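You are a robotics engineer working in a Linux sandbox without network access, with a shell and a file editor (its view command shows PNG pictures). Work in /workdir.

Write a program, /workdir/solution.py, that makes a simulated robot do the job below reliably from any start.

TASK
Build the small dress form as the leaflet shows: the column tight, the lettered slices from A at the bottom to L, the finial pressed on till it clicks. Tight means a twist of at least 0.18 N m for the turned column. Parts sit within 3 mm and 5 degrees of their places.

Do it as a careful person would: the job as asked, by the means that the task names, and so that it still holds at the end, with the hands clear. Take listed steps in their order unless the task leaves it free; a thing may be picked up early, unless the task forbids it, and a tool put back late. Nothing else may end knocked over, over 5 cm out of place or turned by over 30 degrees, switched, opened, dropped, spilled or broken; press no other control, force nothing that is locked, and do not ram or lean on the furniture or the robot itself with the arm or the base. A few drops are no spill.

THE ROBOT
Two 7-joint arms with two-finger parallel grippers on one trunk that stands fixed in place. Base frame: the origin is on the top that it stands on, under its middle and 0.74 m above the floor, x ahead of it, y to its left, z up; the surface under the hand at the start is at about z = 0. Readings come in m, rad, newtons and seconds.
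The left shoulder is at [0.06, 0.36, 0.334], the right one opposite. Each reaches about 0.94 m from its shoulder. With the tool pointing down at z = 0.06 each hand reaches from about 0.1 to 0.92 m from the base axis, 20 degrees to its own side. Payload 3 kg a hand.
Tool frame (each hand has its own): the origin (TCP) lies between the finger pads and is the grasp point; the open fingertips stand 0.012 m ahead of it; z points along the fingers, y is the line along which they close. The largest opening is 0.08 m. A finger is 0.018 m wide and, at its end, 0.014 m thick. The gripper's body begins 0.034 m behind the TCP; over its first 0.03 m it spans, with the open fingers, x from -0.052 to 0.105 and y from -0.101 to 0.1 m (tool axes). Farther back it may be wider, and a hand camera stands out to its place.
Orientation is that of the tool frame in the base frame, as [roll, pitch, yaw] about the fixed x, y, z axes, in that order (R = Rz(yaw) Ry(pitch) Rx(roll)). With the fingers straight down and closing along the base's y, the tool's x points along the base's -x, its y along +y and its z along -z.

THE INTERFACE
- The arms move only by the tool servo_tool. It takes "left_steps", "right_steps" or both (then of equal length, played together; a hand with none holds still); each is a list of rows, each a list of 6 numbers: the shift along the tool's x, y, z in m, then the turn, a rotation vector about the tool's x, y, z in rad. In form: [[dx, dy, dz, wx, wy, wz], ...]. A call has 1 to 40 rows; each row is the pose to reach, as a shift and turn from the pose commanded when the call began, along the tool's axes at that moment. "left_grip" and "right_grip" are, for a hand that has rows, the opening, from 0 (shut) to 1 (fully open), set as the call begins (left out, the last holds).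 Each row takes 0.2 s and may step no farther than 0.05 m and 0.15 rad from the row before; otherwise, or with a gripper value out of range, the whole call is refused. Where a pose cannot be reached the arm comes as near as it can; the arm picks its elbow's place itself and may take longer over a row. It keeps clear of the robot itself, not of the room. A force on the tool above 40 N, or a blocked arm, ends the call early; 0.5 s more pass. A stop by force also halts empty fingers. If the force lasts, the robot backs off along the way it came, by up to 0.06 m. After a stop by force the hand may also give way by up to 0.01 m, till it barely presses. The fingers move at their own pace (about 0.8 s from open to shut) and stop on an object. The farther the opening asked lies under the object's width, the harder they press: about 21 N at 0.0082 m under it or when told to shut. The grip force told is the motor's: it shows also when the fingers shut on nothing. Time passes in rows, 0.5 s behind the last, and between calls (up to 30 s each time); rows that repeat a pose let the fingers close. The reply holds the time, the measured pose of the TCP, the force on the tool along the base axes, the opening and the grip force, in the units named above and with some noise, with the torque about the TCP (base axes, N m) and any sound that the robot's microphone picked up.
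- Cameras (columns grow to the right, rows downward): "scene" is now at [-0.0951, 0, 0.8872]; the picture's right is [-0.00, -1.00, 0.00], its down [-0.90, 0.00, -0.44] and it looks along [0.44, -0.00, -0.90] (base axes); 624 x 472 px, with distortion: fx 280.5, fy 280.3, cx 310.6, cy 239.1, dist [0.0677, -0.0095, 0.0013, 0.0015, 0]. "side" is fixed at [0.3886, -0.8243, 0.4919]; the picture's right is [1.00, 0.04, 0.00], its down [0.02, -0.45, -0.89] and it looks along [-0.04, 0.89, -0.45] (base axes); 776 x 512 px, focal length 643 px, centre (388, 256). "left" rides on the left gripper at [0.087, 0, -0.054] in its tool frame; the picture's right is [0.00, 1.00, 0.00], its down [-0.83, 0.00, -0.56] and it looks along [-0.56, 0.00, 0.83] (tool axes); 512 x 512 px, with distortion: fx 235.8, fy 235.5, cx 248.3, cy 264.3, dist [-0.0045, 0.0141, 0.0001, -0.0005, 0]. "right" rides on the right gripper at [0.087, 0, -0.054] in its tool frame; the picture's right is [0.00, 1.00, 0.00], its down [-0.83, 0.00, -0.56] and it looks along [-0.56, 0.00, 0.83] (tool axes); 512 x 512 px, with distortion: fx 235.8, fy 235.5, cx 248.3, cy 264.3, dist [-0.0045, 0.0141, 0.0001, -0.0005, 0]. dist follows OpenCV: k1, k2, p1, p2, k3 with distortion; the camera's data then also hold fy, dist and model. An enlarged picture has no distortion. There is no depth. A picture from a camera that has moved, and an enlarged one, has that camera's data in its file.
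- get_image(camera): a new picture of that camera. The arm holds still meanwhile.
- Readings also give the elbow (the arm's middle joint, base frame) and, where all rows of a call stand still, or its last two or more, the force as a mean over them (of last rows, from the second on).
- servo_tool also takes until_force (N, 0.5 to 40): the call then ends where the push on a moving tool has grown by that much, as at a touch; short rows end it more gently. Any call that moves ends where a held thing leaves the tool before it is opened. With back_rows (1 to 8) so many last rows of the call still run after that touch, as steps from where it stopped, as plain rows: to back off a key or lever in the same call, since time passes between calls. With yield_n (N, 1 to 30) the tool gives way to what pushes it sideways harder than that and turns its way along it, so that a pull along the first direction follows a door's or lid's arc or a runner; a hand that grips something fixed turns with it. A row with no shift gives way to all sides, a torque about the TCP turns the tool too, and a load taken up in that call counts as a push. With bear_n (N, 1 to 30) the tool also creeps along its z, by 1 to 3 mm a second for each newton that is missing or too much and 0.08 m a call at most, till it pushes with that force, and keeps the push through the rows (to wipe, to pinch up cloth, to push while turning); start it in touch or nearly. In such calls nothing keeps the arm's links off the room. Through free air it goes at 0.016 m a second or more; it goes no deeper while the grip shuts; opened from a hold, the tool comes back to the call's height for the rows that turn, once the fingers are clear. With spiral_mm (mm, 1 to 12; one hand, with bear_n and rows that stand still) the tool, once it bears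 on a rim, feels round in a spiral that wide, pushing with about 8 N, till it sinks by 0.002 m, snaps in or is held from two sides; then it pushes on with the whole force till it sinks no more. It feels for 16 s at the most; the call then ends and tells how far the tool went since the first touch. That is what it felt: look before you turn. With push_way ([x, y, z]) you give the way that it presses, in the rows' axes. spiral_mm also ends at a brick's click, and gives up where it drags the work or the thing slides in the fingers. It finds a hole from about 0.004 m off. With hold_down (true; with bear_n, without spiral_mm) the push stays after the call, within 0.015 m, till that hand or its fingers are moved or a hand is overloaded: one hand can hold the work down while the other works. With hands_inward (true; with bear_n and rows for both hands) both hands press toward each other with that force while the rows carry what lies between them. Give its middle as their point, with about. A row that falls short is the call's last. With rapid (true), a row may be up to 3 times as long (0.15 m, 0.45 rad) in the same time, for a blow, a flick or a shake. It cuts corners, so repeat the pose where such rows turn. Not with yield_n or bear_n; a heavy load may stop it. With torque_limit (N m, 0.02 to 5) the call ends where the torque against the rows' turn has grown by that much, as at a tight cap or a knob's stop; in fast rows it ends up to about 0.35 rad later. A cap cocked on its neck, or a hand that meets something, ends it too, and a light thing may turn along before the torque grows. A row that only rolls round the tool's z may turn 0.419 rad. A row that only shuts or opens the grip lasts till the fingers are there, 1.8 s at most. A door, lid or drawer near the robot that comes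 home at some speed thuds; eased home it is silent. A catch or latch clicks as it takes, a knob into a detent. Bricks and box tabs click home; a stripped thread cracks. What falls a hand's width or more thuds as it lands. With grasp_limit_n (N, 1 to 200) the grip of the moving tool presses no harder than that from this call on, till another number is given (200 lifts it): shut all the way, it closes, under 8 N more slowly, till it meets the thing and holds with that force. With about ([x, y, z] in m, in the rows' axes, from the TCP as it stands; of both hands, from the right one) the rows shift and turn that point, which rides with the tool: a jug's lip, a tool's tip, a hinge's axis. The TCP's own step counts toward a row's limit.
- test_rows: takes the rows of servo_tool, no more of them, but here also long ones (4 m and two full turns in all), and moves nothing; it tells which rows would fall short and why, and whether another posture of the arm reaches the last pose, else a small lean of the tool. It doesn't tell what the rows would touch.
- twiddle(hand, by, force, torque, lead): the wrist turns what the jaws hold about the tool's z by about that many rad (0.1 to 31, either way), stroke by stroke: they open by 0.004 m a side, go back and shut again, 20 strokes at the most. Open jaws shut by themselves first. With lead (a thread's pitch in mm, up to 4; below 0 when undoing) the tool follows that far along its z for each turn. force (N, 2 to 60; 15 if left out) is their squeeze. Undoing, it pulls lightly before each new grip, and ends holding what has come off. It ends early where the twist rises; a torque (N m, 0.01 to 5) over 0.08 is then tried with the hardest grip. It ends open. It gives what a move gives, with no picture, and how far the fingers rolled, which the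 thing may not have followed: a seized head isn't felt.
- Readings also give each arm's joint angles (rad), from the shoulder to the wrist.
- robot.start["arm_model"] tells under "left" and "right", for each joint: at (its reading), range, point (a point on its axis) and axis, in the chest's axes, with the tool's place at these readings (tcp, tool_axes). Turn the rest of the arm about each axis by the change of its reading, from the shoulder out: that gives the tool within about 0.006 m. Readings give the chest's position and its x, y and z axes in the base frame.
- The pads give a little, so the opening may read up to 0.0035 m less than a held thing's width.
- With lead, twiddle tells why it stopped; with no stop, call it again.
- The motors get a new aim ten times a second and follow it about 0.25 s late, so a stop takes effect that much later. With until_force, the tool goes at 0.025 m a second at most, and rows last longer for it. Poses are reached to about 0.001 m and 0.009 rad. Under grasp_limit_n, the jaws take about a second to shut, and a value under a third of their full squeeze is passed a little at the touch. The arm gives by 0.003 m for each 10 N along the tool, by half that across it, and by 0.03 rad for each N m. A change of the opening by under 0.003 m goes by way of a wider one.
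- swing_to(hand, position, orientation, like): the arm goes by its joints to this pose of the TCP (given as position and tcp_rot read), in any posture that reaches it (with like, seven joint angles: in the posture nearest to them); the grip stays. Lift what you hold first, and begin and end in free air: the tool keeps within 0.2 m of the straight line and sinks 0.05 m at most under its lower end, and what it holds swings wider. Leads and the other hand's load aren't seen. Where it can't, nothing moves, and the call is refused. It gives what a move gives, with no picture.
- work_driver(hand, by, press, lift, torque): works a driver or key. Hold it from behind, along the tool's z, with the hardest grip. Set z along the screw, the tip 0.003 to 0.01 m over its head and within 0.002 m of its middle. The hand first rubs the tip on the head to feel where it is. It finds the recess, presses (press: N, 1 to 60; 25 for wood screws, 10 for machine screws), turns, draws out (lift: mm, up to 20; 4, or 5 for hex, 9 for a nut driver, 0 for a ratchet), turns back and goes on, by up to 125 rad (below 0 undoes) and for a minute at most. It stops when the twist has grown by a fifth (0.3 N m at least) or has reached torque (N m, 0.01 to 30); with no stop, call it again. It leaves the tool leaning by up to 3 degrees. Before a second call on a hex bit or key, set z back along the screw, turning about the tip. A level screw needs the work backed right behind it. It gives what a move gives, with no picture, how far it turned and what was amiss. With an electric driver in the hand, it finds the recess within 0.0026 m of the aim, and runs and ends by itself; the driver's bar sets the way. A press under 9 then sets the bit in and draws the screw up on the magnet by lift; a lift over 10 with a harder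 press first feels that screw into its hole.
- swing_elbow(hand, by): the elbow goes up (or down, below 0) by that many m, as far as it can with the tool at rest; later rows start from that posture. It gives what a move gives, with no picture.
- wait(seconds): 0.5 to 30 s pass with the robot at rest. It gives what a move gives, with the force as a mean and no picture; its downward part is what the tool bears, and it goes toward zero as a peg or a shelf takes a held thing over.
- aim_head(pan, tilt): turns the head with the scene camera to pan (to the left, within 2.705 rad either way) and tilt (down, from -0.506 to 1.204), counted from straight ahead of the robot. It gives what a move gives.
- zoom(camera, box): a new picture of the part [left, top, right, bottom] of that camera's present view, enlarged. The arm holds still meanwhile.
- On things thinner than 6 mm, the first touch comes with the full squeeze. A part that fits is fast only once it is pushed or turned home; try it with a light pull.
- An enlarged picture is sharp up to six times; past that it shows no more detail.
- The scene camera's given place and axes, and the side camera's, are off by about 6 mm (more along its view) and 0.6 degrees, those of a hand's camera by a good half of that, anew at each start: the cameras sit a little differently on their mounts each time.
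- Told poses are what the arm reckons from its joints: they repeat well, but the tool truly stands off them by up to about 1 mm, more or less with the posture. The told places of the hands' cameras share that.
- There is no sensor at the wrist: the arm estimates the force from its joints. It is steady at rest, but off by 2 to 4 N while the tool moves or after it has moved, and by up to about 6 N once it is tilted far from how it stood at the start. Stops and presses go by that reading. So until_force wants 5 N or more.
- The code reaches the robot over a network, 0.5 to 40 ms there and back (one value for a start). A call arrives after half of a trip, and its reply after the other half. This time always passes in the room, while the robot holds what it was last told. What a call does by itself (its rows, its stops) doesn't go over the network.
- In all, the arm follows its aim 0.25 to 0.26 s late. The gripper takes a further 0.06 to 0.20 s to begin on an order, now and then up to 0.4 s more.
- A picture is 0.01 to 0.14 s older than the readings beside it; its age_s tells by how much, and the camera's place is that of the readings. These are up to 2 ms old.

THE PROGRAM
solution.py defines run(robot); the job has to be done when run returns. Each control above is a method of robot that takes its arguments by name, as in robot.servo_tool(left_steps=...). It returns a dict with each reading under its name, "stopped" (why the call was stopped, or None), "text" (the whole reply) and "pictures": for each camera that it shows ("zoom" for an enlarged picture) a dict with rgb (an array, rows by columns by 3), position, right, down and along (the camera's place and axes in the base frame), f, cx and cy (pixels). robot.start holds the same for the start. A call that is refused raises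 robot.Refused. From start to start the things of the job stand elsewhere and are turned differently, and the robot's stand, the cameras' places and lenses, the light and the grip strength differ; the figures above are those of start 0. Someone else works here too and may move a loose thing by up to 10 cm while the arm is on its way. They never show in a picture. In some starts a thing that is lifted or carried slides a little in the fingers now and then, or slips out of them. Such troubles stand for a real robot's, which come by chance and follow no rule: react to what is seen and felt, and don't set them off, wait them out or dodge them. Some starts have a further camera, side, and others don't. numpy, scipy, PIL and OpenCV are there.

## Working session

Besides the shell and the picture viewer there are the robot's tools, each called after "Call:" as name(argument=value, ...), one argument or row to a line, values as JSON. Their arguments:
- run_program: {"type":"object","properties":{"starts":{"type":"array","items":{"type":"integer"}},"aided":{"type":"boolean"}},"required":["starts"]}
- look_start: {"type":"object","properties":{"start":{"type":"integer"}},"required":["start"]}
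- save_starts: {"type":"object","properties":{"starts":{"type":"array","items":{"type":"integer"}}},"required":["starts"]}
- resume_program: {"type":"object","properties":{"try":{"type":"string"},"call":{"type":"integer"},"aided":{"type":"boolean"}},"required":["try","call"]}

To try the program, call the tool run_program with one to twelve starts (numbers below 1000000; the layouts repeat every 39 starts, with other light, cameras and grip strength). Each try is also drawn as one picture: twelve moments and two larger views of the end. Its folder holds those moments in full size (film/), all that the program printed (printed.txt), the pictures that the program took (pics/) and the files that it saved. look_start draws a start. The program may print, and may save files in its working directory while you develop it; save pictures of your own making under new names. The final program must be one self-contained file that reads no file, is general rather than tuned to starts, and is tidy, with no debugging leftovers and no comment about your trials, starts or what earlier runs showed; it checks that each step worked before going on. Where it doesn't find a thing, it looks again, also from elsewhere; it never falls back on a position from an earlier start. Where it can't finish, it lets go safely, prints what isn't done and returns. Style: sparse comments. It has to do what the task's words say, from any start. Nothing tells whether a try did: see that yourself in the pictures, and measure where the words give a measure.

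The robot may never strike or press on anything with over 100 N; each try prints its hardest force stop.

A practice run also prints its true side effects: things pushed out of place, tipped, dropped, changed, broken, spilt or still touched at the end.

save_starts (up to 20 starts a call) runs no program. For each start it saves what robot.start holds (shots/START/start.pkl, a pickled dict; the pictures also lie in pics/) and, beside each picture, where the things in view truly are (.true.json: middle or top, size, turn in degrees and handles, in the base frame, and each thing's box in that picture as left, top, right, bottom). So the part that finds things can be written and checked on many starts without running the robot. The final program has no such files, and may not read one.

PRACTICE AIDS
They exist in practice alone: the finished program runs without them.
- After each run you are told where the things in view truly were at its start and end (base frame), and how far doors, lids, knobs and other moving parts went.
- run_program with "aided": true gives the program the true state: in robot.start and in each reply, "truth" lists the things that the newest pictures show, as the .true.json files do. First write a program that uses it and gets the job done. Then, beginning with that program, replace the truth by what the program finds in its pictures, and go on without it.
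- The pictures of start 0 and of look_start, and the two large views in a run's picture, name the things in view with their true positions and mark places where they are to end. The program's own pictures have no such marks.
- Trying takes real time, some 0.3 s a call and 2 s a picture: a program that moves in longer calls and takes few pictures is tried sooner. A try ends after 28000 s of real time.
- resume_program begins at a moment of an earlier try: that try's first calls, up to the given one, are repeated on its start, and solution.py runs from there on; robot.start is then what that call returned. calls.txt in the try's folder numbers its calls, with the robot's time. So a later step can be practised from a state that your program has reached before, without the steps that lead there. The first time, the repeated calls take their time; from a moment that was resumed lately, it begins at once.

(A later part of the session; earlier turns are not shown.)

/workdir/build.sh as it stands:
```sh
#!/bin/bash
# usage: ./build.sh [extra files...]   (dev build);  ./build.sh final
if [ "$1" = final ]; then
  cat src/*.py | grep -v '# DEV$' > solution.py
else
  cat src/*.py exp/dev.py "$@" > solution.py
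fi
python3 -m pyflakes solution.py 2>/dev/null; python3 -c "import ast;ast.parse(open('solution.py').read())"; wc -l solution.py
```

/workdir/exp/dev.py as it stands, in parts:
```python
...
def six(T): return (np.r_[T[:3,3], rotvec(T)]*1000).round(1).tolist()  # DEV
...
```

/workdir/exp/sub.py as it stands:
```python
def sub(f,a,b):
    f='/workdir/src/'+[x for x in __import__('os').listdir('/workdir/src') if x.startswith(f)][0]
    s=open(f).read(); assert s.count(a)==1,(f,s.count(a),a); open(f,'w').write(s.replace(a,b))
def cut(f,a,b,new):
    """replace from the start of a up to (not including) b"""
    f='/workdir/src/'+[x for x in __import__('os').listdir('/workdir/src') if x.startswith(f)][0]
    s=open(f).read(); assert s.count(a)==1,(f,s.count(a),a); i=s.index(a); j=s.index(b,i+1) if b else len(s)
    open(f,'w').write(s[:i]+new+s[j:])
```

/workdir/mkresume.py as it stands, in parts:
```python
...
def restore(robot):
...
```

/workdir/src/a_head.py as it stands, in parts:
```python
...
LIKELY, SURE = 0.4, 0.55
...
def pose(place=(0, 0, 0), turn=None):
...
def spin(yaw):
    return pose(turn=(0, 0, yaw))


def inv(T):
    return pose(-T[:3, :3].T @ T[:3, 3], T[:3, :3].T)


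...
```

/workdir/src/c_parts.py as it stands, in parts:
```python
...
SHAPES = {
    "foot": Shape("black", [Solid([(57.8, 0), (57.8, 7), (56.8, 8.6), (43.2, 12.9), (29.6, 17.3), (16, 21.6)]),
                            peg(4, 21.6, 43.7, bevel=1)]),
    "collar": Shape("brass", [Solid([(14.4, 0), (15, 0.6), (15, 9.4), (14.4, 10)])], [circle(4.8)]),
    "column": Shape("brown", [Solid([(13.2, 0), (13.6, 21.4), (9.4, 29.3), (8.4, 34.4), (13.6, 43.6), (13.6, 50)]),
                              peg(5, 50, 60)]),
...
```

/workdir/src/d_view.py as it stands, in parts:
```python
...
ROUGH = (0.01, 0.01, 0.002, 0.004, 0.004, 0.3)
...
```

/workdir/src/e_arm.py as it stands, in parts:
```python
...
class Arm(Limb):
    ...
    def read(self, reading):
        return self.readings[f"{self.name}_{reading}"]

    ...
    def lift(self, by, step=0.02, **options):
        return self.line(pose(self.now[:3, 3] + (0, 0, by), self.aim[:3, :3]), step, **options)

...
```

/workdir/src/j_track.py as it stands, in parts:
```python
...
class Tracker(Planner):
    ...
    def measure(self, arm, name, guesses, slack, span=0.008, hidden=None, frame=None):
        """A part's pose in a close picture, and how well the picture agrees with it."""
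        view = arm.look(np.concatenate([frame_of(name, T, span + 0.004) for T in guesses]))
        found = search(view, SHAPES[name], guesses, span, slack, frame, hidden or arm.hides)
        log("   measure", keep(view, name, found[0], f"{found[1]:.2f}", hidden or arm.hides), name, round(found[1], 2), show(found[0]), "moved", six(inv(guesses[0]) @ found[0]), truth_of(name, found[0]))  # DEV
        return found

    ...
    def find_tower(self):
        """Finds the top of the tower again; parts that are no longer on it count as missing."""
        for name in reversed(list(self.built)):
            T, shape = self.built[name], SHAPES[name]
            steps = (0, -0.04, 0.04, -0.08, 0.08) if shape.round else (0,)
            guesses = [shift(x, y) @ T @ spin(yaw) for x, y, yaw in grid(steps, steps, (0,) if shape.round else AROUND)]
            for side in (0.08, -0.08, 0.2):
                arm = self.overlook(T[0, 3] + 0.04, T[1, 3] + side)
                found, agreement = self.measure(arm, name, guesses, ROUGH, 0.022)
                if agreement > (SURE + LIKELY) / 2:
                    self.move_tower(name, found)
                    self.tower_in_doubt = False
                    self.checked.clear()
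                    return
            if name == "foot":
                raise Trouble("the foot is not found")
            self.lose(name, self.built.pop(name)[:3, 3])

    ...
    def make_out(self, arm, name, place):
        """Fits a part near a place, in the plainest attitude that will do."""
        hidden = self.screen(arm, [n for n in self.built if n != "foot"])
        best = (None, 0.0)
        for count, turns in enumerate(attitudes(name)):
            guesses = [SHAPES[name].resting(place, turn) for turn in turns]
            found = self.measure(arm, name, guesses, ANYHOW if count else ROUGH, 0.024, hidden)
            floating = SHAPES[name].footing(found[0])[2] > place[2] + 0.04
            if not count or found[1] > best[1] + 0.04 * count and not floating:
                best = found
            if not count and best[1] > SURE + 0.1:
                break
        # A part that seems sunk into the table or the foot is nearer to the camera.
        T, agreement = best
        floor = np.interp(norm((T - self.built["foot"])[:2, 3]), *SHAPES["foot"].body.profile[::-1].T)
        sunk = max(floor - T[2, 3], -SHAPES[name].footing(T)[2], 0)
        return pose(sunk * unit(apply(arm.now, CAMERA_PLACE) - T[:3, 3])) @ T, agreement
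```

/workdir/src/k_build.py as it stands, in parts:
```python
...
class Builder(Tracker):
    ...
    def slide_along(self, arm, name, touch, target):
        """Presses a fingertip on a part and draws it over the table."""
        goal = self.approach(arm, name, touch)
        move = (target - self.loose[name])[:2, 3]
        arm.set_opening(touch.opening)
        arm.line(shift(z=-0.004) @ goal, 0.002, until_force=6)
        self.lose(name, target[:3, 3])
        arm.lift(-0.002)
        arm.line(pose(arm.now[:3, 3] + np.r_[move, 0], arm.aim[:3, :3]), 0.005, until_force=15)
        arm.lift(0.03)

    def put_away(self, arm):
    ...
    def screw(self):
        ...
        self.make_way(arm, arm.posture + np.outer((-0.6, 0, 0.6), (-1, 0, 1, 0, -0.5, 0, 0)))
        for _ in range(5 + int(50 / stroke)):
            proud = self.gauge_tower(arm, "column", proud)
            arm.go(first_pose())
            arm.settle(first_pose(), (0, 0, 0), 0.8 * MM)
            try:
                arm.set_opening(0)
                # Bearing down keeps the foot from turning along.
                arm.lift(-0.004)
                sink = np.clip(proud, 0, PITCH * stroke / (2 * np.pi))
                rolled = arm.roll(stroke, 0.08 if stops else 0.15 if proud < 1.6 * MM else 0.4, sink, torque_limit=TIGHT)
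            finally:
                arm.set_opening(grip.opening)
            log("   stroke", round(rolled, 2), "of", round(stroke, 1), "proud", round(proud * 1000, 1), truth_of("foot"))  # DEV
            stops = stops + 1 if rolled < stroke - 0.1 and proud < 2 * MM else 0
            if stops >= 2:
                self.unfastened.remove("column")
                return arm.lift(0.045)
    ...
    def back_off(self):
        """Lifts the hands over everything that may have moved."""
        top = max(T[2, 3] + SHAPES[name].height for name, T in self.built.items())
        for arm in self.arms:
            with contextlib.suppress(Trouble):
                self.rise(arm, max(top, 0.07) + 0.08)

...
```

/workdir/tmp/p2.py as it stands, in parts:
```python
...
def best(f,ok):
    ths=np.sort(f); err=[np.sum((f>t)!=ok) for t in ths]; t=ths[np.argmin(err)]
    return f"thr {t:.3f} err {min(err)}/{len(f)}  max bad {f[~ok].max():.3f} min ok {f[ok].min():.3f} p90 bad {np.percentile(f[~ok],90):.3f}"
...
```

```bash
cd /workdir && cat src/h_survey.py src/i_plan.py
```

```text
# ---------------------------------------------------------------- finding things

ON_TABLE = (0.01, 0.01, 0.0005, 0.004, 0.004, 0.3)


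def frame_of(name, T, margin):
    """Points that a picture of this part should take in."""
    return (apply(T, SHAPES[name].points)[:, None] + margin * np.r_[np.eye(3), -np.eye(3)]).reshape(-1, 3)


class Bench:
    """Both arms, and what is known of the table."""

    def __init__(self, robot):
        self.robot = robot
        self.readings, self.sounds = dict(robot.start), set()
        self.arms = [Arm(robot, name, self.readings, self.sounds) for name in HANDS]
        self.head = Camera(robot, "scene")
        self.ground, self.sights = Relief.unknown(self.arms), []
        self.loose, self.built, self.missing = {}, {}, {}
        self.checked = set()

    def lose(self, name, near):
        log("   missing", name)  # DEV
        self.loose.pop(name, None)
        self.checked.discard(name)
        self.missing[name] = np.array(near)

    def other(self, arm):
        return self.arms[arm is self.arms[0]]

    def relief(self, without=(), built=None):
        built = self.built if built is None else built
        relief = self.ground.with_parts({n: T for n, T in {**self.loose, **built}.items() if n not in without})
        return relief.with_parts({n: T for n, T in built.items() if n not in without and n != "foot"}, 0.008)

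    def router(self, arm):
        return Router(arm, self.other(arm), self.relief())

    def rise(self, arm, height):
        stops = self.router(arm).stops_over(arm.now, arm.posture)
        if stops and arm.now[2, 3] < height - 0.01:
            arm.go(min(stops, key=lambda stop: stop.cost + 4 * max(height - stop.pose[2, 3], 0)).pose)
        arm.raise_elbow()

    def make_way(self, arm, postures, weights=1.0):
        """Parks the other arm where it leaves most room for these postures."""
        other = self.other(arm)
        gaps = arm.gaps(postures, other, np.r_[[other.posture], other.upright(other.parks)])
        crowding = np.max(norm(np.maximum(0.08 - gaps.min(2), 0)).T * weights, 1)
        for k in np.argsort(crowding.round(3), kind="stable"):
            if crowding[k] > crowding[0] - 0.003:
                return
            with contextlib.suppress(NoWay):
                return self.move(other, other.parks[k - 1])

    def move(self, arm, goal):
        router = self.router(arm)
        for _ in range(4):
            start, *stops = router.route(goal)
            if start.pose[2, 3] > arm.now[2, 3] + 0.005:
                arm.go(start.pose)
                arm.raise_elbow()
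            if all(router.swing(stop) for stop in stops):
                if stops[-1].pose[2, 3] > goal[2, 3] + 0.005:
                    arm.go(goal)
                return
        raise NoWay(f"the {arm.name} hand finds no clear way")

    def travel(self, arm, goal):
        low = arm.upright(np.array([arm.now, goal]))
        high = arm.upright(np.array([shift(z=max(0.2 - T[2, 3], 0)) @ T for T in (arm.now, goal)]))
        self.make_way(arm, np.r_[low, np.linspace(*low, 12), np.linspace(*high, 12)], np.r_[1, 1, np.full(24, 0.5)])
        self.move(arm, goal)

    def spot(self, arm, view, known):
        """Looks closer at each unexplained patch in a wide view: a list of (name, pose, agreement, view)."""
        todo = [p for p in patches(view, known) if any(may_be(n, p) for n in SHAPES)]
        found = []
        while todo:
            first = min(todo, key=lambda p: p[2][1])[2]
            group = [p for p in todo if abs(p[2][0] - first[0]) < 0.12 and p[2][1] - first[1] < 0.2]
            todo = [p for p in todo if not any(p is q for q in group)]
            close = arm.look(np.concatenate([np.c_[p[2] + circle(0.02 + 0.75 * p[1] ** 0.5), np.full(24, 0.01)] for p in group]))
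            for patch in group:
                fits = identify(close, patch, [n for n in SHAPES if may_be(n, patch)])
                log("   patch", patch[0], round(patch[1] * 1e6), patch[2].round(3), {n: round(f[1], 2) for n, f in fits.items()})  # DEV
                if fits:
                    name = max(fits, key=lambda n: fits[n][1])
                    found.append((name, *fits[name], close))
        return found

    def kit_middle(self):
        """How far to the side the wooden parts lie, as the head sees it."""
        for pan in (None, 0.0, 0.7, -0.7):
            if pan is not None:
                self.robot.aim_head(pan=pan, tilt=1.1)
            sides = [middle[1] for colour, size, middle, _ in patches(self.head.wide(), {}) if colour == "tan" and size > 1e-3]
            if len(sides) >= 3:
                return float(np.median(sides))
        return 0.0

    def overlook(self, x, y):
        """Takes the nearer hand high over this place, and the other one out of its sight."""
        arm, other = self.arms[int(y < 0)], self.arms[int(y >= 0)]
        if other.side * other.now[1, 3] < 0.3:
            with contextlib.suppress(NoWay):
                self.travel(other, other.parks[0])
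        row = grid([x], arm.shoulder[1] + np.linspace(-0.6, 0.6, 61))
        sides = row[self.ground.at(row) < Relief.WALL, 1]
        self.travel(arm, tool_pose((x, np.clip(y, sides.min() + 0.16, sides.max() - 0.16), 0.44), 0, 0.4))
        return arm

    def survey(self):
        for arm in self.arms:
            self.rise(arm, 0.36)
        middle = self.kit_middle()
        # The head's bracket turns with it.
        self.robot.aim_head(pan=0.0, tilt=1.1)
        best, views = {}, []
        for count, (x, side) in enumerate(((0.42, 0), (0.42, 0.3), (0.42, -0.3), (0.5, 0.3), (0.5, -0.3),
                                           (0.34, 0.12), (0.34, -0.12), (0.42, 0.5), (0.42, -0.5))):
            sure = {n: found[0] for n, found in best.items() if found[1] > SURE}
            if count >= 3 and len(sure) == len(SHAPES) or count >= 5 and len(best) == len(SHAPES):
                break
            with contextlib.suppress(NoWay):
                arm = self.overlook(x, middle + side)
                views.append((arm, arm.look()))
                for name, T, agreement, view in self.spot(arm, views[-1][1], sure):
                    if agreement > best.get(name, (T, LIKELY))[1]:
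                        best[name] = (T, agreement, view, arm)
                parts = {name: found[0] for name, found in best.items()}
                self.ground = Relief.from_views([(view, parts) for _, view in views], self.arms)
                # What is not on the table is a drawing on a leaflet.
                self.loose = {name: T for name, T in parts.items() if self.ground.at(T[:3, 3]) < 0.02}
                best = {name: best[name] for name in self.loose}
            if "foot" in best:
                middle = best["foot"][0][1, 3]
        log("found", {n: round(f[1], 2) for n, f in best.items()})  # DEV
        for arm in self.arms:
            with contextlib.suppress(Trouble):
                self.calibrate(arm)
        for arm, view in views:
            view.T = view.told @ arm.camera.fix
        for name, (T, _, view, arm) in best.items():
            uv = view.project(T[:3, 3])
            corrected = copy.copy(view)
            corrected.T = view.told @ arm.camera.fix
            self.loose[name] = fit(corrected, SHAPES[name], pose(corrected.on_plane(uv, 0), T[:3, :3]), ON_TABLE)[0]
        self.sights = [(view, dict(self.loose)) for _, view in views]
        self.ground = Relief.from_views(self.sights, self.arms)
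        for name in self.missing:
            del self.loose[name]
        dump("survey", dict(views=[(v.rgb, v.f, v.centre, v.T) for _, v in views], loose=self.loose, fix=[a.camera.fix for a in self.arms], heights=self.ground.heights, offsets=[a.offsets for a in self.arms]))  # DEV
        if "foot" not in best:
            raise Trouble("the foot is not found")
        if not any(arm.calibrated for arm in self.arms):
            raise Trouble("the hands' cameras could not be calibrated")
        self.built["foot"] = level(self.loose.pop("foot"))
        for name in set(ORDER) - set(best):
            self.lose(name, self.built["foot"][:3, 3])

    def calibrate(self, arm):
        """Finds how the hand's camera truly sits, from views of one slice from several sides."""
        relief = self.relief().widened(0.02)
        plans = []
        for name in set(self.loose) & set(OVALS):
            place = self.loose[name][:3, 3]
            yaws = arm.bearing(place) + arm.side * (arm.middle_roll + np.array([1.3, 1.3, 0, -1.3]))
            poses = np.array([tool_pose(place + (0, 0, z), yaw) @ shift(x) for yaw, z, x
                              in zip(yaws, (0.24, 0.08, 0.08, 0.08), (0.04, 0, -0.04, 0))])
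            postures, strain = arm.postures(poses)
            if relief.headroom(arm, postures, OPEN).min() > 0.005 and strain.max() < 1:
                plans.append((strain.max() + norm(place[:2] - (0.36, 0.5 * arm.shoulder[1])), name, poses))
        for _, name, poses in sorted(plans, key=lambda plan: plan[0])[:4]:
            with contextlib.suppress(NoWay):
                views = []
                for goal in poses:
                    self.travel(arm, goal)
                    views.append(arm.look(frame_of(name, self.loose[name], 0.016)))
                fix, error = hand_eye(views, SHAPES[name], self.loose[name])
                log("calibrated", arm.name, name, (np.r_[fix[:3, 3], rotvec(fix)] * 1000).round(2), error)  # DEV
                if error < 0.4 * MM:
                    arm.camera.fix, arm.calibrated = fix, True
                    return
                self.lose(name, self.loose[name][:3, 3])
                self.rise(arm, 0.16)
        raise Trouble(f"the {arm.name} camera could not be calibrated")


def hand_eye(views, shape, T):
    """The camera's offset that makes the views agree on one flat-lying part, and the error left."""
    points = shape.body.rings()[1, :-1:8]
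    seen = []
    for view in views:
        found = slide(view, shape, T, 0.016, (-0.04, 0, 0.04))[0]
        found, agreement = fit(view, shape, found, (0.02, 0.02, 0.02, 0.02, 0.02, 0.3), reaches=FAR)
        log("   calibration view", round(agreement, 2))  # DEV
        if agreement < LIKELY:
            return np.eye(4), np.inf
        seen.append(apply(inv(view.T) @ found, points))

    def errors(x):
        placed = apply(shift(x[6], x[7]) @ spin(x[8]), points)
        return np.concatenate([apply(view.told @ pose(x[:3], x[3:6]), p) - placed for view, p in zip(views, seen)]).ravel()

    x = least_squares(lambda x: np.r_[errors(x) / (0.6 * MM), x[:3] / 0.004, x[3:6] / 0.006],
                      np.r_[np.zeros(6), T[:2, 3], yaw_of(T)], x_scale=0.01).x
    return pose(x[:3], x[3:6]), float(np.std(errors(x)))


# ---------------------------------------------------------------- planning

Plan = namedtuple("Plan", "cost name arm grip target use")
NO_PLAN = Plan(np.inf, *[None] * 5)
# The part whose pin another part goes onto, where that is not the part right under it.
PINS = {"column": "foot", "finial": "neck"}
NEIGHBOURHOOD = 0.15


def under(name):
    return (("foot",) + ORDER)[ORDER.index(name)]


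class Planner(Bench):
    """Chooses the arm and the grip for each part."""

    def __init__(self, robot):
        super().__init__(robot)
        self.failed = []

    @property
    def ready_arms(self):
        return [arm for arm in self.arms if arm.calibrated]

    def tower(self, name):
        """The parts up to the named one, as they stand or will stand."""
        parts = dict(self.built)
        for n in ORDER[:ORDER.index(name) + 1]:
            parts.setdefault(n, parts[under(n)] @ shift(z=SHAPES[under(n)].seat))
        return parts

    def surroundings(self, name):
        """The relief without this part. The foot's slope is not in the way of a part that lies on it."""
        T = self.loose[name]
        sunk = 0 if lies_flat(T) or toppled(T) else 0.01
        return self.relief([name], {**self.built, "foot": shift(z=-sunk) @ self.built["foot"]})

    def efforts(self, arm, poses, openings, relief):
        """How awkward each pose is for this arm; infinite where it cannot be taken from above."""
        poses, other = np.array(poses), self.other(arm)
        openings = np.broadcast_to(openings, len(poses))
        (postures, strain), (raised, raised_strain) = arm.postures(poses), arm.postures(shift(z=0.045) @ poses)
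        strain = np.maximum(strain, raised_strain)
        room = np.minimum(*(arm.room(q, other, other.upright(other.parks)) for q in (postures, raised)))
        folded = np.maximum(postures, raised)[:, 3] > arm.tightest - 0.01
        awkward = folded + np.maximum(2 - room / 0.025, 0) + np.maximum(2 * arm.skew(poses) - 1, 0)
        costs = np.where((strain < 1) & (room > 0), strain + awkward, np.inf)
        for margin, penalty in ((0.004, np.inf), (0.008, 0.6), (0.016, 0.3)):
            widened = relief.widened(margin)
            for opening in set(openings[np.isfinite(costs)]):
                rows = np.flatnonzero(np.isfinite(costs) & (openings == opening))
                costs[rows[widened.headroom(arm, postures[rows], opening) < 0]] += penalty
        for failed_arm, T in self.failed:
            likeness = np.maximum(1 - abs(poses - T).max((1, 2)), 0.3) * (norm(poses[:, :3, 3] - T[:3, 3]) < 0.03)
            costs += 2 * likeness * (failed_arm is arm)
        return costs

    def pick_efforts(self, arm, choice, T, relief):
        return self.efforts(arm, [T @ g.tool for g in choice], [g.opening for g in choice], relief) + [g.cost for g in choice]

    def targets(self, name):
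        """The poses that a part may take on the tower, each with a cost."""
        seat = self.tower(name)[name]
        if name in SLICES:
            return [(seat, 0.0)]
        turned = [seat @ spin(yaw) for yaw in AROUND]
        costs = np.zeros(len(turned))
        if name == "hip":
            # The hip plate sets the way that all slices face.
            for arm, height in itertools.product(self.ready_arms, (0.03, 0.18)):
                costs += np.minimum(self.efforts(arm, [T @ tool_pose((0, 0, height), 0) for T in turned], 0.07, self.ground), 3)
            costs = (costs + np.roll(costs, len(costs) // 2)) / 2
        return list(zip(turned, costs - costs.min()))

    def best_move(self, name, targets, use):
        """The easiest way to take a part from where it lies to one of the targets."""
        start, relief = self.loose[name], self.surroundings(name)
        there = self.relief([name], {}).with_parts(self.built) if use == MOUNT else relief
        choice = touches(name, toppled(start)) if use == SLIDE else [g for g in grips(name, start) if g.use >= use]
        best = NO_PLAN
        for arm in self.ready_arms if choice and targets else ():
            costs = self.pick_efforts(arm, choice, start, relief)
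            for k in np.argsort(costs)[:12]:
                if costs[k] + min(cost for _, cost in targets) >= best.cost:
                    break
                poses = np.array([T @ choice[k].tool for T in [start] + [T for T, _ in targets]])
                rolls = arm.upright(poses)[:, 6]
                totals = (costs[k] + self.efforts(arm, poses[1:], choice[k].opening, there)
                          + 0.05 * abs(rolls[1:] - rolls[0]) + [cost for _, cost in targets])
                if totals.min() < best.cost:
                    best = Plan(totals.min(), name, arm, choice[k], targets[totals.argmin()][0], use)
        return best

    def resting_places(self, name, near, shun=None):
        """Free places on the table, each with a cost, from which the part can go onto the tower in its turn."""
        tower = self.tower(name)
        relief = Relief(np.maximum(self.relief([name]).heights, self.relief([name], tower).heights))
        spots = grid(np.arange(0.15, 0.6, 0.015), tower["foot"][1, 3] + np.arange(-0.7, 0.7, 0.015), [0])
        spots = spots[relief.widened(SHAPES[name].radius + 0.012).at(spots) == 0]
        if shun is not None:
            spots = spots[norm(spots - shun) > NEIGHBOURHOOD + 0.02]
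        spread = []
        for spot in spots[np.argsort(norm(spots - near))]:
            if len(spread) < 40 and all(norm(spot - s) > 0.04 + 0.1 * norm(spot - near) for s in spread):
                spread.append(spot)
        places = [pose(spot) @ spin(yaw) for spot in spread for yaw in AROUND[::2]]
        grip, costs = upright_grips(name)[0], np.full(len(places), np.inf)
        for arm in self.ready_arms:
            if places and arm.postures([tower[name] @ spin(yaw) @ grip.tool for yaw in (0, np.pi)])[1].min() < 1:
                one = self.efforts(arm, [T @ grip.tool for T in places], grip.opening, relief).reshape(-1, 8)
                both = np.sort([one, np.roll(one, 4, 1)], 0)
                costs = np.minimum(costs, (both[0] + np.minimum(both[1], 1)).ravel())
        places = [(T, cost + norm(T[:3, 3] - near)) for T, cost in zip(places, costs) if np.isfinite(cost)]
        return sorted(places, key=lambda place: place[1])

    def detour(self, name, shun=None):
        """A move to a better place on the table. A toppled part is, if it can be, let go so that it falls upright."""
        shape, places = SHAPES[name], self.resting_places(name, self.loose[name][:3, 3], shun)
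        if toppled(self.loose[name]):
            steepest = np.diag(np.arctan(np.ptp(shape.points, axis=0)[[1, 0, 2]] / shape.seat) - 0.3)
            from_its_side = ([int(shape.round)], (0, 0.5, -0.5, 1, -1), (0, 0.005))
            options = from_its_side if self.loose[name][2, 2] > -0.5 else ([0, 1], (1, -1), (0.025, 0.04, 0.055))
            ways = [(share * steepest[axis], drop, abs(share) + 60 * drop) for axis, share, drop in itertools.product(*options)]
            if shun is not None:
                ways.append(((0, np.pi / 2 if shape.round else np.pi, 0), 0, 7))
            places = [(shape.resting(T[:3, 3] + (0, 0, drop), spin(yaw_of(T)) @ pose(turn=tilt)), cost + extra)
                      for T, cost in places[:120] for tilt, drop, extra in ways]
        return self.best_move(name, places, CARRY)

    def slide_out(self, name):
        """A slide over the table, out of a corner where no grip fits."""
        T, relief = self.loose[name], self.surroundings(name)
        rim = apply(T, SHAPES[name].body.rings()[0])
        openness = Relief(ndimage.distance_transform_edt(relief.heights < 0.07) * Relief.CELL)
        targets = []
        for yaw in AROUND if SHAPES[name].flat and abs(T[2, 2]) > 0.92 else ():
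            for distance in np.arange(0.01, 0.075, 0.01):
                move = distance * spin(yaw)[:3, 0]
                downhill = T[2, 2] * T[:3, 2] @ unit(move) > 0.05
                if downhill or (relief.at(rim + move) > relief.at(rim)).any():
                    break
                gain = openness.at(T[:3, 3] + move) - openness.at(T[:3, 3])
                if gain > 0.012:
                    targets.append((pose(move) @ T, 30 * (0.07 - gain)))
        return self.best_move(name, targets, SLIDE)

    def plan(self, name):
        """The next move towards getting this part onto the tower."""
        place = self.loose[name][:3, 3]
        if SHAPES[name].round and lies_flat(self.loose[name]):
            self.loose[name] = pose(place) @ spin(self.arms[int(place[1] < 0)].bearing(place))
        plan = self.best_move(name, self.targets(name), MOUNT)
        for other_way, extra in ((self.detour, 2), (self.slide_out, 15 if toppled(self.loose[name]) else 5)):
            if plan.cost > extra + 0.5:
                other = other_way(name)
                plan = min(plan, other._replace(cost=other.cost + extra), key=lambda p: p.cost)
        return plan

    def make_room(self, name):
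        """A move that takes this part, or one of its neighbours, well away from where it lies."""
        place = self.loose[name][:3, 3]
        distances = {n: norm(T[:3, 3] - place) for n, T in self.loose.items()}
        for neighbour in sorted(distances, key=lambda n: distances[n] - SHAPES[n].height):
            if distances[neighbour] < NEIGHBOURHOOD and (plan := self.detour(neighbour, place)).arm:
                return plan
        self.lose(name, place)
        raise NoWay(f"no hand can get at {name}")

    def hemmed_in(self, name):
        """Whether the tower will be in the way of every good grip when this part's turn comes."""
        T = self.loose[name]
        if apart(T, self.built["foot"])[0] > 0.25:
            return False
        now, later = (min(self.pick_efforts(arm, grips(name, T), T, self.relief([name], built)).min() for arm in self.ready_arms)
                      for built in (self.built, self.tower(name)))
        return later > now + 1.5
```

```bash
cd /workdir && for r in 031_start115 031_start80; do echo == $r; grep -B4 -E "stroke " runs/$r/log.txt | grep -vE "measure|^--" | sed -E 's/ M \[[^]]*\]//' | cut -c1-190 | head -28; done; grep -B6 -A6 "40 N\|above 40" runs/031_start115/log.txt | sed -E 's/ M \[[^]]*\]//' | cut -c1-220 | head -30
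```

```text
== 031_start115
[  292]   175.4 l servo [341.5, 431.3, 85.3] yaw 1.66 gap 25.6 F [-0.1, 0.9, 2.7]
[  294]   176.3 l servo [341.7, 431.3, 85.3] yaw 1.66 gap 25.6 F [-7.5, -2.6, 22.9]
[  298]   178.1 l servo [343.3, 429.6, 84.0] yaw -0.35 gap 25.6 F [-5.0, -4.7, 23.1]
[  299]   179.5 l servo [343.1, 429.6, 83.9] yaw -0.35 gap 41.5 F [-0.7, 0.7, 0.4]
[  299]    stroke 2.01 of 2.0 proud 4.8 
[  305]   183.2 l servo [341.8, 429.5, 86.2] yaw 1.65 gap 25.6 F [-1.1, 0.3, 2.5]
[  306]   184.0 l servo [342.0, 429.5, 86.1] yaw 1.65 gap 25.6 F [-11.7, -2.5, 23.9]
[  309]   185.7 l servo [341.6, 430.1, 83.8] yaw -0.34 gap 25.6 F [-10.1, 3.6, 22.4]
[  311]   187.1 l servo [341.3, 430.2, 83.8] yaw -0.34 gap 41.5 F [-0.2, 1.4, 0.8]
[  311]    stroke 2.0 of 2.0 proud 5.0 
[  316]   190.6 l servo [342.1, 429.4, 85.5] yaw 1.66 gap 25.6 F [-0.5, -0.3, 0.3]
[  317]   191.3 l servo [342.2, 429.5, 85.5] yaw 1.66 gap 25.6 F [-8.1, -1.7, 17.2]
[  321]   193.1 l servo [341.7, 430.4, 84.3] yaw -0.34 gap 25.5 F [-10.6, 3.5, 22.3]
[  323]   194.9 l servo [341.6, 430.4, 84.2] yaw -0.34 gap 41.5 F [0.6, 1.0, -0.1]
[  323]    stroke 2.0 of 2.0 proud 4.6 
[  329]   198.4 l servo [342.0, 429.7, 85.7] yaw 1.66 gap 25.3 F [-0.9, -0.6, 2.3]
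[  331]   199.1 l servo [342.1, 429.8, 85.7] yaw 1.66 gap 25.3 F [-11.1, -3.9, 23.8]
[  335]   200.9 l servo [342.1, 430.2, 85.3] yaw -0.35 gap 25.3 F [-14.5, -2.3, 30.7]
[  337]   202.8 l servo [341.9, 430.0, 85.3] yaw -0.35 gap 41.3 F [0.4, -0.2, 0.6]
[  337]    stroke 2.01 of 2.0 proud 4.2 
[  343]   206.6 l servo [342.3, 430.1, 84.6] yaw 1.65 gap 25.6 F [-1.1, 1.5, 0.1]
[  344]   207.3 l servo [342.4, 430.1, 84.5] yaw 1.65 gap 25.6 F [-12.8, -3.0, 25.0]
[  347]   209.0 l servo [343.3, 430.1, 83.0] yaw -0.34 gap 25.6 F [-11.0, -1.6, 24.3]
[  349]   210.8 l servo [343.4, 430.0, 83.0] yaw -0.34 gap 41.5 F [0.9, 1.7, 1.9]
[  349]    stroke 2.0 of 2.0 proud 4.1 
[  353]   214.2 l servo [342.4, 430.2, 84.4] yaw 1.65 gap 25.6 F [1.2, 0.8, 1.2]
[  355]   214.9 l servo [342.8, 430.0, 84.3] yaw 1.65 gap 25.6 F [-13.6, -1.2, 28.5]
[  358]   216.6 l servo [343.0, 430.0, 83.2] yaw -0.34 gap 25.6 F [-7.5, 0.0, 21.2]
== 031_start80
[  331]   182.7 r servo [362.1, 181.3, 86.2] yaw -2.24 gap 25.8 F [0.7, -2.5, 1.4]
[  332]   183.4 r servo [362.1, 181.4, 86.2] yaw -2.24 gap 25.8 F [-1.4, -6.4, 10.2]
[  337]   186.3 r servo [363.6, 181.4, 85.0] yaw -0.36 gap 25.8 F [0.8, -4.2, 11.0]
[  338]   187.6 r servo [363.5, 181.4, 84.9] yaw -0.36 gap 40.6 F [-0.2, -0.8, 1.9]
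[  338]    stroke 4.4 of 4.4 proud 5.6 
[  344]   192.5 r servo [362.2, 181.4, 85.9] yaw -2.24 gap 25.8 F [1.2, -1.2, -1.2]
[  345]   193.2 r servo [362.2, 181.4, 85.8] yaw -2.24 gap 25.8 F [-1.2, -5.1, 7.7]
[  351]   196.2 r servo [363.4, 181.8, 85.0] yaw -0.36 gap 25.8 F [-1.0, -4.6, 10.5]
[  352]   197.5 r servo [363.4, 181.7, 84.9] yaw -0.36 gap 40.6 F [-2.2, -0.6, 1.2]
[  352]    stroke 4.4 of 4.4 proud 5.0 
[  361]   202.2 r servo [362.3, 181.5, 85.4] yaw -2.24 gap 25.5 F [-1.6, 0.1, -0.6]
[  362]   202.9 r servo [362.3, 181.6, 85.3] yaw -2.24 gap 25.8 F [-3.3, -4.0, 7.9]
[  369]   205.8 r servo [363.2, 181.9, 84.3] yaw -0.36 gap 25.5 F [-2.0, -5.2, 10.6]
[  371]   207.3 r servo [363.2, 181.9, 84.2] yaw -0.36 gap 41.5 F [0.3, -1.6, 1.2]
[  371]    stroke 4.4 of 4.4 proud 4.6 
[  378]   212.5 r servo [362.8, 182.0, 84.4] yaw -2.24 gap 25.5 F [-1.3, 1.4, 0.3]
[  381]   213.2 r servo [362.8, 182.1, 84.3] yaw -2.24 gap 25.5 F [-1.3, -0.4, 7.9]
[  388]   216.1 r servo [362.7, 181.9, 83.3] yaw -0.35 gap 25.5 F [-1.0, -1.9, 10.2]
[  391]   217.5 r servo [362.7, 181.8, 83.1] yaw -0.35 gap 41.5 F [0.5, -1.9, 1.9]
[  391]    stroke 4.39 of 4.4 proud 3.4 
[  399]   223.4 r servo [362.3, 181.8, 83.3] yaw -2.24 gap 25.5 F [2.4, -2.1, 1.8]
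[  401]   224.1 r servo [362.3, 181.8, 83.3] yaw -2.24 gap 25.5 F [1.7, -4.3, 9.2]
[  413]   228.6 r servo [362.9, 182.0, 82.3] yaw -0.36 gap 25.5 F [-0.1, -3.5, 10.1]
[  416]   229.9 r servo [362.9, 181.9, 82.2] yaw -0.36 gap 41.5 F [-0.1, -0.1, 0.8]
[  416]    stroke 4.4 of 4.4 proud 2.7 
[  424]   234.6 r servo [362.6, 182.0, 82.2] yaw -2.24 gap 25.5 F [-1.0, -1.3, 0.6]
[  425]   235.3 r servo [362.5, 182.2, 82.4] yaw -2.24 gap 25.5 F [-3.5, -4.9, 8.4]
[  432]   238.9 r servo [363.0, 183.0, 82.0] yaw 0.64 gap 41.5 F [0.4, -0.6, 0.6]
[  413]   249.4 l servo [343.0, 430.3, 80.7] yaw -0.35 gap 41.7 F [-0.4, -0.7, 0.7]
[  413]    stroke 2.0 of 2.0 proud 2.1 
[  415]   251.2 l servo [343.4, 430.1, 78.1] yaw 1.67 gap 41.7 F [-1.1, 0.6, 0.4]
[  416]    measure 29 column 0.57 [343.2, 430.1, 32.8] yaw -90.0 up [-0.001, 0.002, 1.0] moved [0.2, 0.0, -0.3, 1.0, -2.1, 0.0] 
[  417]   252.1 l servo [343.0, 430.3, 83.2] yaw 1.65 gap 41.7 F [-0.7, 0.4, 0.9]
[  420]   253.2 l servo [343.3, 429.3, 83.3] yaw 1.65 gap 25.3 F [-1.2, -2.6, 1.2]
[  422]   254.2 l servo [343.5, 429.5, 83.1] yaw 1.65 gap 25.3 F [-2.4, 1.4, 2.8] stopped in row 1 (left hand): the force on the tool passed its limit at 40 N (the readings are from after the stop); the commanded pose is
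[  427]   255.9 l servo [342.8, 430.2, 82.4] yaw -0.36 gap 25.3 F [-4.1, 2.6, 3.0]
[  431]   258.3 l servo [342.7, 430.2, 82.4] yaw -0.36 gap 41.4 F [1.6, -0.1, 0.9]
[  431]    stroke 2.01 of 2.0 proud 1.7 
[  432]   260.2 l servo [343.0, 429.9, 82.0] yaw 1.66 gap 41.4 F [-0.8, 1.0, -0.5]
[  434]    measure 30 column 0.56 [343.3, 429.7, 32.1] yaw -90.0 up [-0.001, 0.006, 1.0] moved [0.3, 0.1, -0.8, 0.9, -5.9, 0.0] 
[  434]   261.0 l servo [344.0, 429.6, 82.2] yaw 1.66 gap 41.4 F [-1.8, 1.0, -0.2]
```

```bash
cd /workdir && cp -r src old/src_ctx7 && cat > /tmp/e.py <<'EOF'
exec(open('/workdir/exp/sub.py').read())
sub('j', '''            if not count and best[1] > SURE + 0.1:
''', '''            if best[1] > SURE + 0.1 and not (count and SHAPES[name].round):
''')
sub('j', '''        for name in reversed(list(self.built)):
            T, shape = self.built[name], SHAPES[name]
            steps = (0, -0.04, 0.04, -0.08, 0.08) if shape.round else (0,)
''', '''        steps = (0, -0.04, 0.04, -0.08, 0.08)
        for name in reversed(list(self.built)):
            T, shape = self.built[name], SHAPES[name]
''')
sub('j', '''                found, agreement = self.measure(arm, name, guesses, ROUGH, 0.022)
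                if agreement > (SURE + LIKELY) / 2:
''', '''                rough, _ = self.measure(arm, name, guesses, ROUGH, 0.022)
                found, agreement = self.measure(arm, name, [rough], ROUGH)
                if agreement > (LIKELY if name == "foot" else (SURE + LIKELY) / 2):
''')
sub('k', '''                arm.lift(-0.004)
                sink =''', '''                arm.lift(-0.002)
                if arm.read("contact_force")[2] < 10:
                    arm.lift(-0.002)
                sink =''')
EOF
python3 /tmp/e.py && ./build.sh && cat mkresume.py && ls runs/031_start80/ck_* | tr '\n' ' '; grep -E "STEP" runs/031_start80/log.txt | tr '\n' ';'
```

```text
2061 solution.py
#!/usr/bin/env python3
"""mkresume.py RUN TIME [extra.py]: builds solution.py that resumes from the checkpoint nearest to TIME; prints the call number."""
import sys, glob, pickle, zlib, base64, subprocess
run, t = sys.argv[1], float(sys.argv[2])
f = min(glob.glob(f'runs/{run}/ck_*.pkl'), key=lambda f: abs(float(f.split('ck_')[1][:-4]) - t))
t = float(f.split('ck_')[1][:-4])
calls = [l.split() for l in open(f'runs/{run}/calls.txt')]
call = min((c for c in calls if c[3] != 'zoom'), key=lambda c: abs(float(c[1]) - t))
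import cv2
ck = pickle.load(open(f, 'rb')); sv = pickle.load(open(f'runs/{run}/survey.pkl', 'rb'))
ck['sights'] = [((cv2.imencode('.jpg', v[0], [1, 95])[1],) + v[1:], sv['loose']) for v in sv['views']]
blob = base64.b64encode(zlib.compress(pickle.dumps(ck), 9)).decode()
open('tmp/resume.py', 'w').write(f'''
def restore(robot):
    import base64, zlib
    s = _pk.loads(zlib.decompress(base64.b64decode("{blob}")))
    spy(robot)
    if "left_position" not in robot.start or "right_position" not in robot.start:
        robot.start.update(robot.wait(seconds=0.5))
    robot.start.setdefault("pictures", {{}})
    robot.start.setdefault("arm_model", {{n: dict(point=[a["shoulder"] - robot.start["chest position"]], range=a["ranges"]) for n, a in zip(HANDS, s["arms"])}})
    b = Builder(robot)
    b.ground = Relief(s.pop("heights"))
    for arm, a in zip(b.arms, s.pop("arms")):
        arm.camera.fix, arm.offsets, arm.calibrated, arm.aim = a["fix"], a["offsets"], a["calibrated"], a["aim"]
        arm.hold = a["hold"] and Hold(*a["hold"])
    s["sights"] = [(View(dict(rgb=cv2.imdecode(j, 1), f=f, cx=c[0], cy=c[1], right=T[:3,0], down=T[:3,1], along=T[:3,2], position=T[:3,3]), np.eye(4)), k) for (j, f, c, T), k in s["sights"]]
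    vars(b).update(s)
    return b
def run(robot):
    b = restore(robot)
    try:
        b.assemble()
    except Trouble as trouble:
        print(trouble)
    b.stand_clear(); print('todo', b.todo())
    print("real", round(_tm.time() - _T0), "cpu", round(_tm.process_time()))
''')
subprocess.run(['./build.sh', 'tmp/resume.py'] + sys.argv[3:])
print('checkpoint', t, 'call', call)
runs/031_start80/ck_102.1.pkl runs/031_start80/ck_108.0.pkl runs/031_start80/ck_154.1.pkl runs/031_start80/ck_171.4.pkl runs/031_start80/ck_247.8.pkl runs/031_start80/ck_271.4.pkl runs/031_start80/ck_293.2.pkl runs/031_start80/ck_317.6.pkl runs/031_start80/ck_338.7.pkl runs/031_start80/ck_361.1.pkl runs/031_start80/ck_382.7.pkl runs/031_start80/ck_402.7.pkl runs/031_start80/ck_425.4.pkl runs/031_start80/ck_446.4.pkl runs/031_start80/ck_469.6.pkl runs/031_start80/ck_49.8.pkl runs/031_start80/ck_492.5.pkl runs/031_start80/ck_515.4.pkl runs/031_start80/ck_544.1.pkl runs/031_start80/ck_55.6.pkl runs/031_start80/ck_569.3.pkl runs/031_start80/ck_590.2.pkl runs/031_start80/ck_610.3.pkl runs/031_start80/ck_631.2.pkl runs/031_start80/ck_650.8.pkl runs/031_start80/ck_79.1.pkl [  107] STEP collar t 49.8;[  117] STEP collar t 55.6;[  158] STEP collar t 79.1;[  195] STEP collar t 102.1;[  207] STEP collar t 108.0;[  289] STEP column t 154.1;[  317] STEP column t 171.4;[  444] STEP hip t 247.8;[  474] STEP hip t 271.4;[  514] STEP A t 293.2;[  556] STEP B t 317.6;[  592] STEP C t 338.7;[  632] STEP D t 361.1;[  668] STEP E t 382.7;[  706] STEP F t 402.7;[  749] STEP G t 425.4;[  788] STEP H t 446.4;[  832] STEP I t 469.6;[  878] STEP J t 492.5;[  924] STEP K t 515.4;[  969] STEP K t 544.1;[ 1019] STEP L t 569.3;[ 1058] STEP neck t 590.2;[ 1092] STEP ring t 610.3;[ 1123] STEP finial t 631.2;[ 1151] STEP finial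 t 650.8;
```

```bash
cd /workdir && cat > /tmp/x.py <<'EOF'
def run(robot):
    b = restore(robot)
    b.back_off()
    true = dict(b.built)
    for dx, dy, yaw in ((0.05, -0.04, 0.7), (-0.03, 0.09, 0)):
        c = true["foot"][:3, 3]
        change = pose(c + (dx, dy, 0)) @ spin(yaw) @ pose(-c)
        b.built = {n: change @ T for n, T in true.items()}
        t = _tm.process_time()
        b.find_tower()
        print(list(b.built)[-1], six(inv(true["G"]) @ b.built["G"]), six(inv(true["foot"]) @ b.built["foot"]), _tm.process_time() - t)
EOF
./mkresume.py 031_start80 446.4 /tmp/x.py
```

```text
2097 solution.py
checkpoint 446.4 call ['374', '446.4', 's', 'servo_tool']
```

Call:
resume_program(
  try="031_start80",
  call=374,
)

```text
start 80: the program ran to its end; ended at 458 s after 10 calls; force stops 0; side effects: none; picture: runs/032_start80/film.png
truly, at the start (base frame, m): form foot middle [0.362, 0.132, 0.022], turned 176.0 degrees; column collar middle [0.192, 0.151, 0.005], turned -28.0 degrees; hip plate middle [0.482, 0.144, 0.011], turned -110.0 degrees; form slice middle [0.362, 0.293, 0.01], turned -101.0 degrees; form slice middle [0.211, -0.147, 0.01], turned 122.0 degrees; form slice middle [0.249, 0.405, 0.01], turned -89.0 degrees; form slice middle [0.325, 0.01, 0.01], turned -155.0 degrees; form slice middle [0.467, 0.403, 0.01], turned 164.0 degrees; form slice middle [0.497, -0.148, 0.01], turned -109.0 degrees; form slice middle [0.453, 0.306, 0.01], turned 120.0 degrees; form slice middle [0.122, -0.028, 0.01], turned 77.0 degrees; form slice middle [0.362, 0.437, 0.01], turned -73.0 degrees; form slice middle [0.375, -0.109, 0.01], turned 143.0 degrees; form slice middle [0.179, 0.239, 0.01], turned 60.0 degrees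; form slice middle [0.48, 0.04, 0.011], turned 107.0 degrees; form neck middle [0.201, 0.498, 0.019], turned -175.0 degrees
truly, at the end (base frame, m): form foot middle [0.364, 0.182, 0.022], turned -180.0 degrees; column collar middle [0.364, 0.182, 0.027], turned 161.0 degrees; hip plate middle [0.365, 0.181, 0.092], turned -135.0 degrees; form slice middle [0.364, 0.181, 0.106], turned -136.0 degrees; form slice middle [0.365, 0.18, 0.119], turned -136.0 degrees; form slice middle [0.365, 0.181, 0.132], turned -136.0 degrees; form slice middle [0.364, 0.181, 0.145], turned -136.0 degrees; form slice middle [0.363, 0.182, 0.158], turned -136.0 degrees; form slice middle [0.363, 0.182, 0.171], turned -136.0 degrees; form slice middle [0.363, 0.182, 0.184], turned -136.0 degrees; form slice middle [0.122, -0.028, 0.01], turned 77.0 degrees; form slice middle [0.362, 0.437, 0.01], turned -73.0 degrees; form slice middle [0.375, -0.109, 0.01], turned 143.0 degrees; form slice middle [0.179, 0.239, 0.01], turned 60.0 degrees; form slice middle [0.48, 0.04, 0.011], turned 107.0 degrees; form neck middle [0.201, 0.498, 0.019], turned -175.0 degrees
G [-0.8, 0.3, 0.0, 0.0, 0.0, 9.0] [0.8, 0.3, 0.0, 0.0, 0.0, 9.0] 4.081483212
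G [-0.5, 1.2, 0.0, 0.0, 0.0, 5.2] [1.1, -0.5, 0.0, 0.0, 0.0, 5.2] 3.7384493689999996
```

```bash
cd /workdir && ./build.sh
```

```text
2061 solution.py
```

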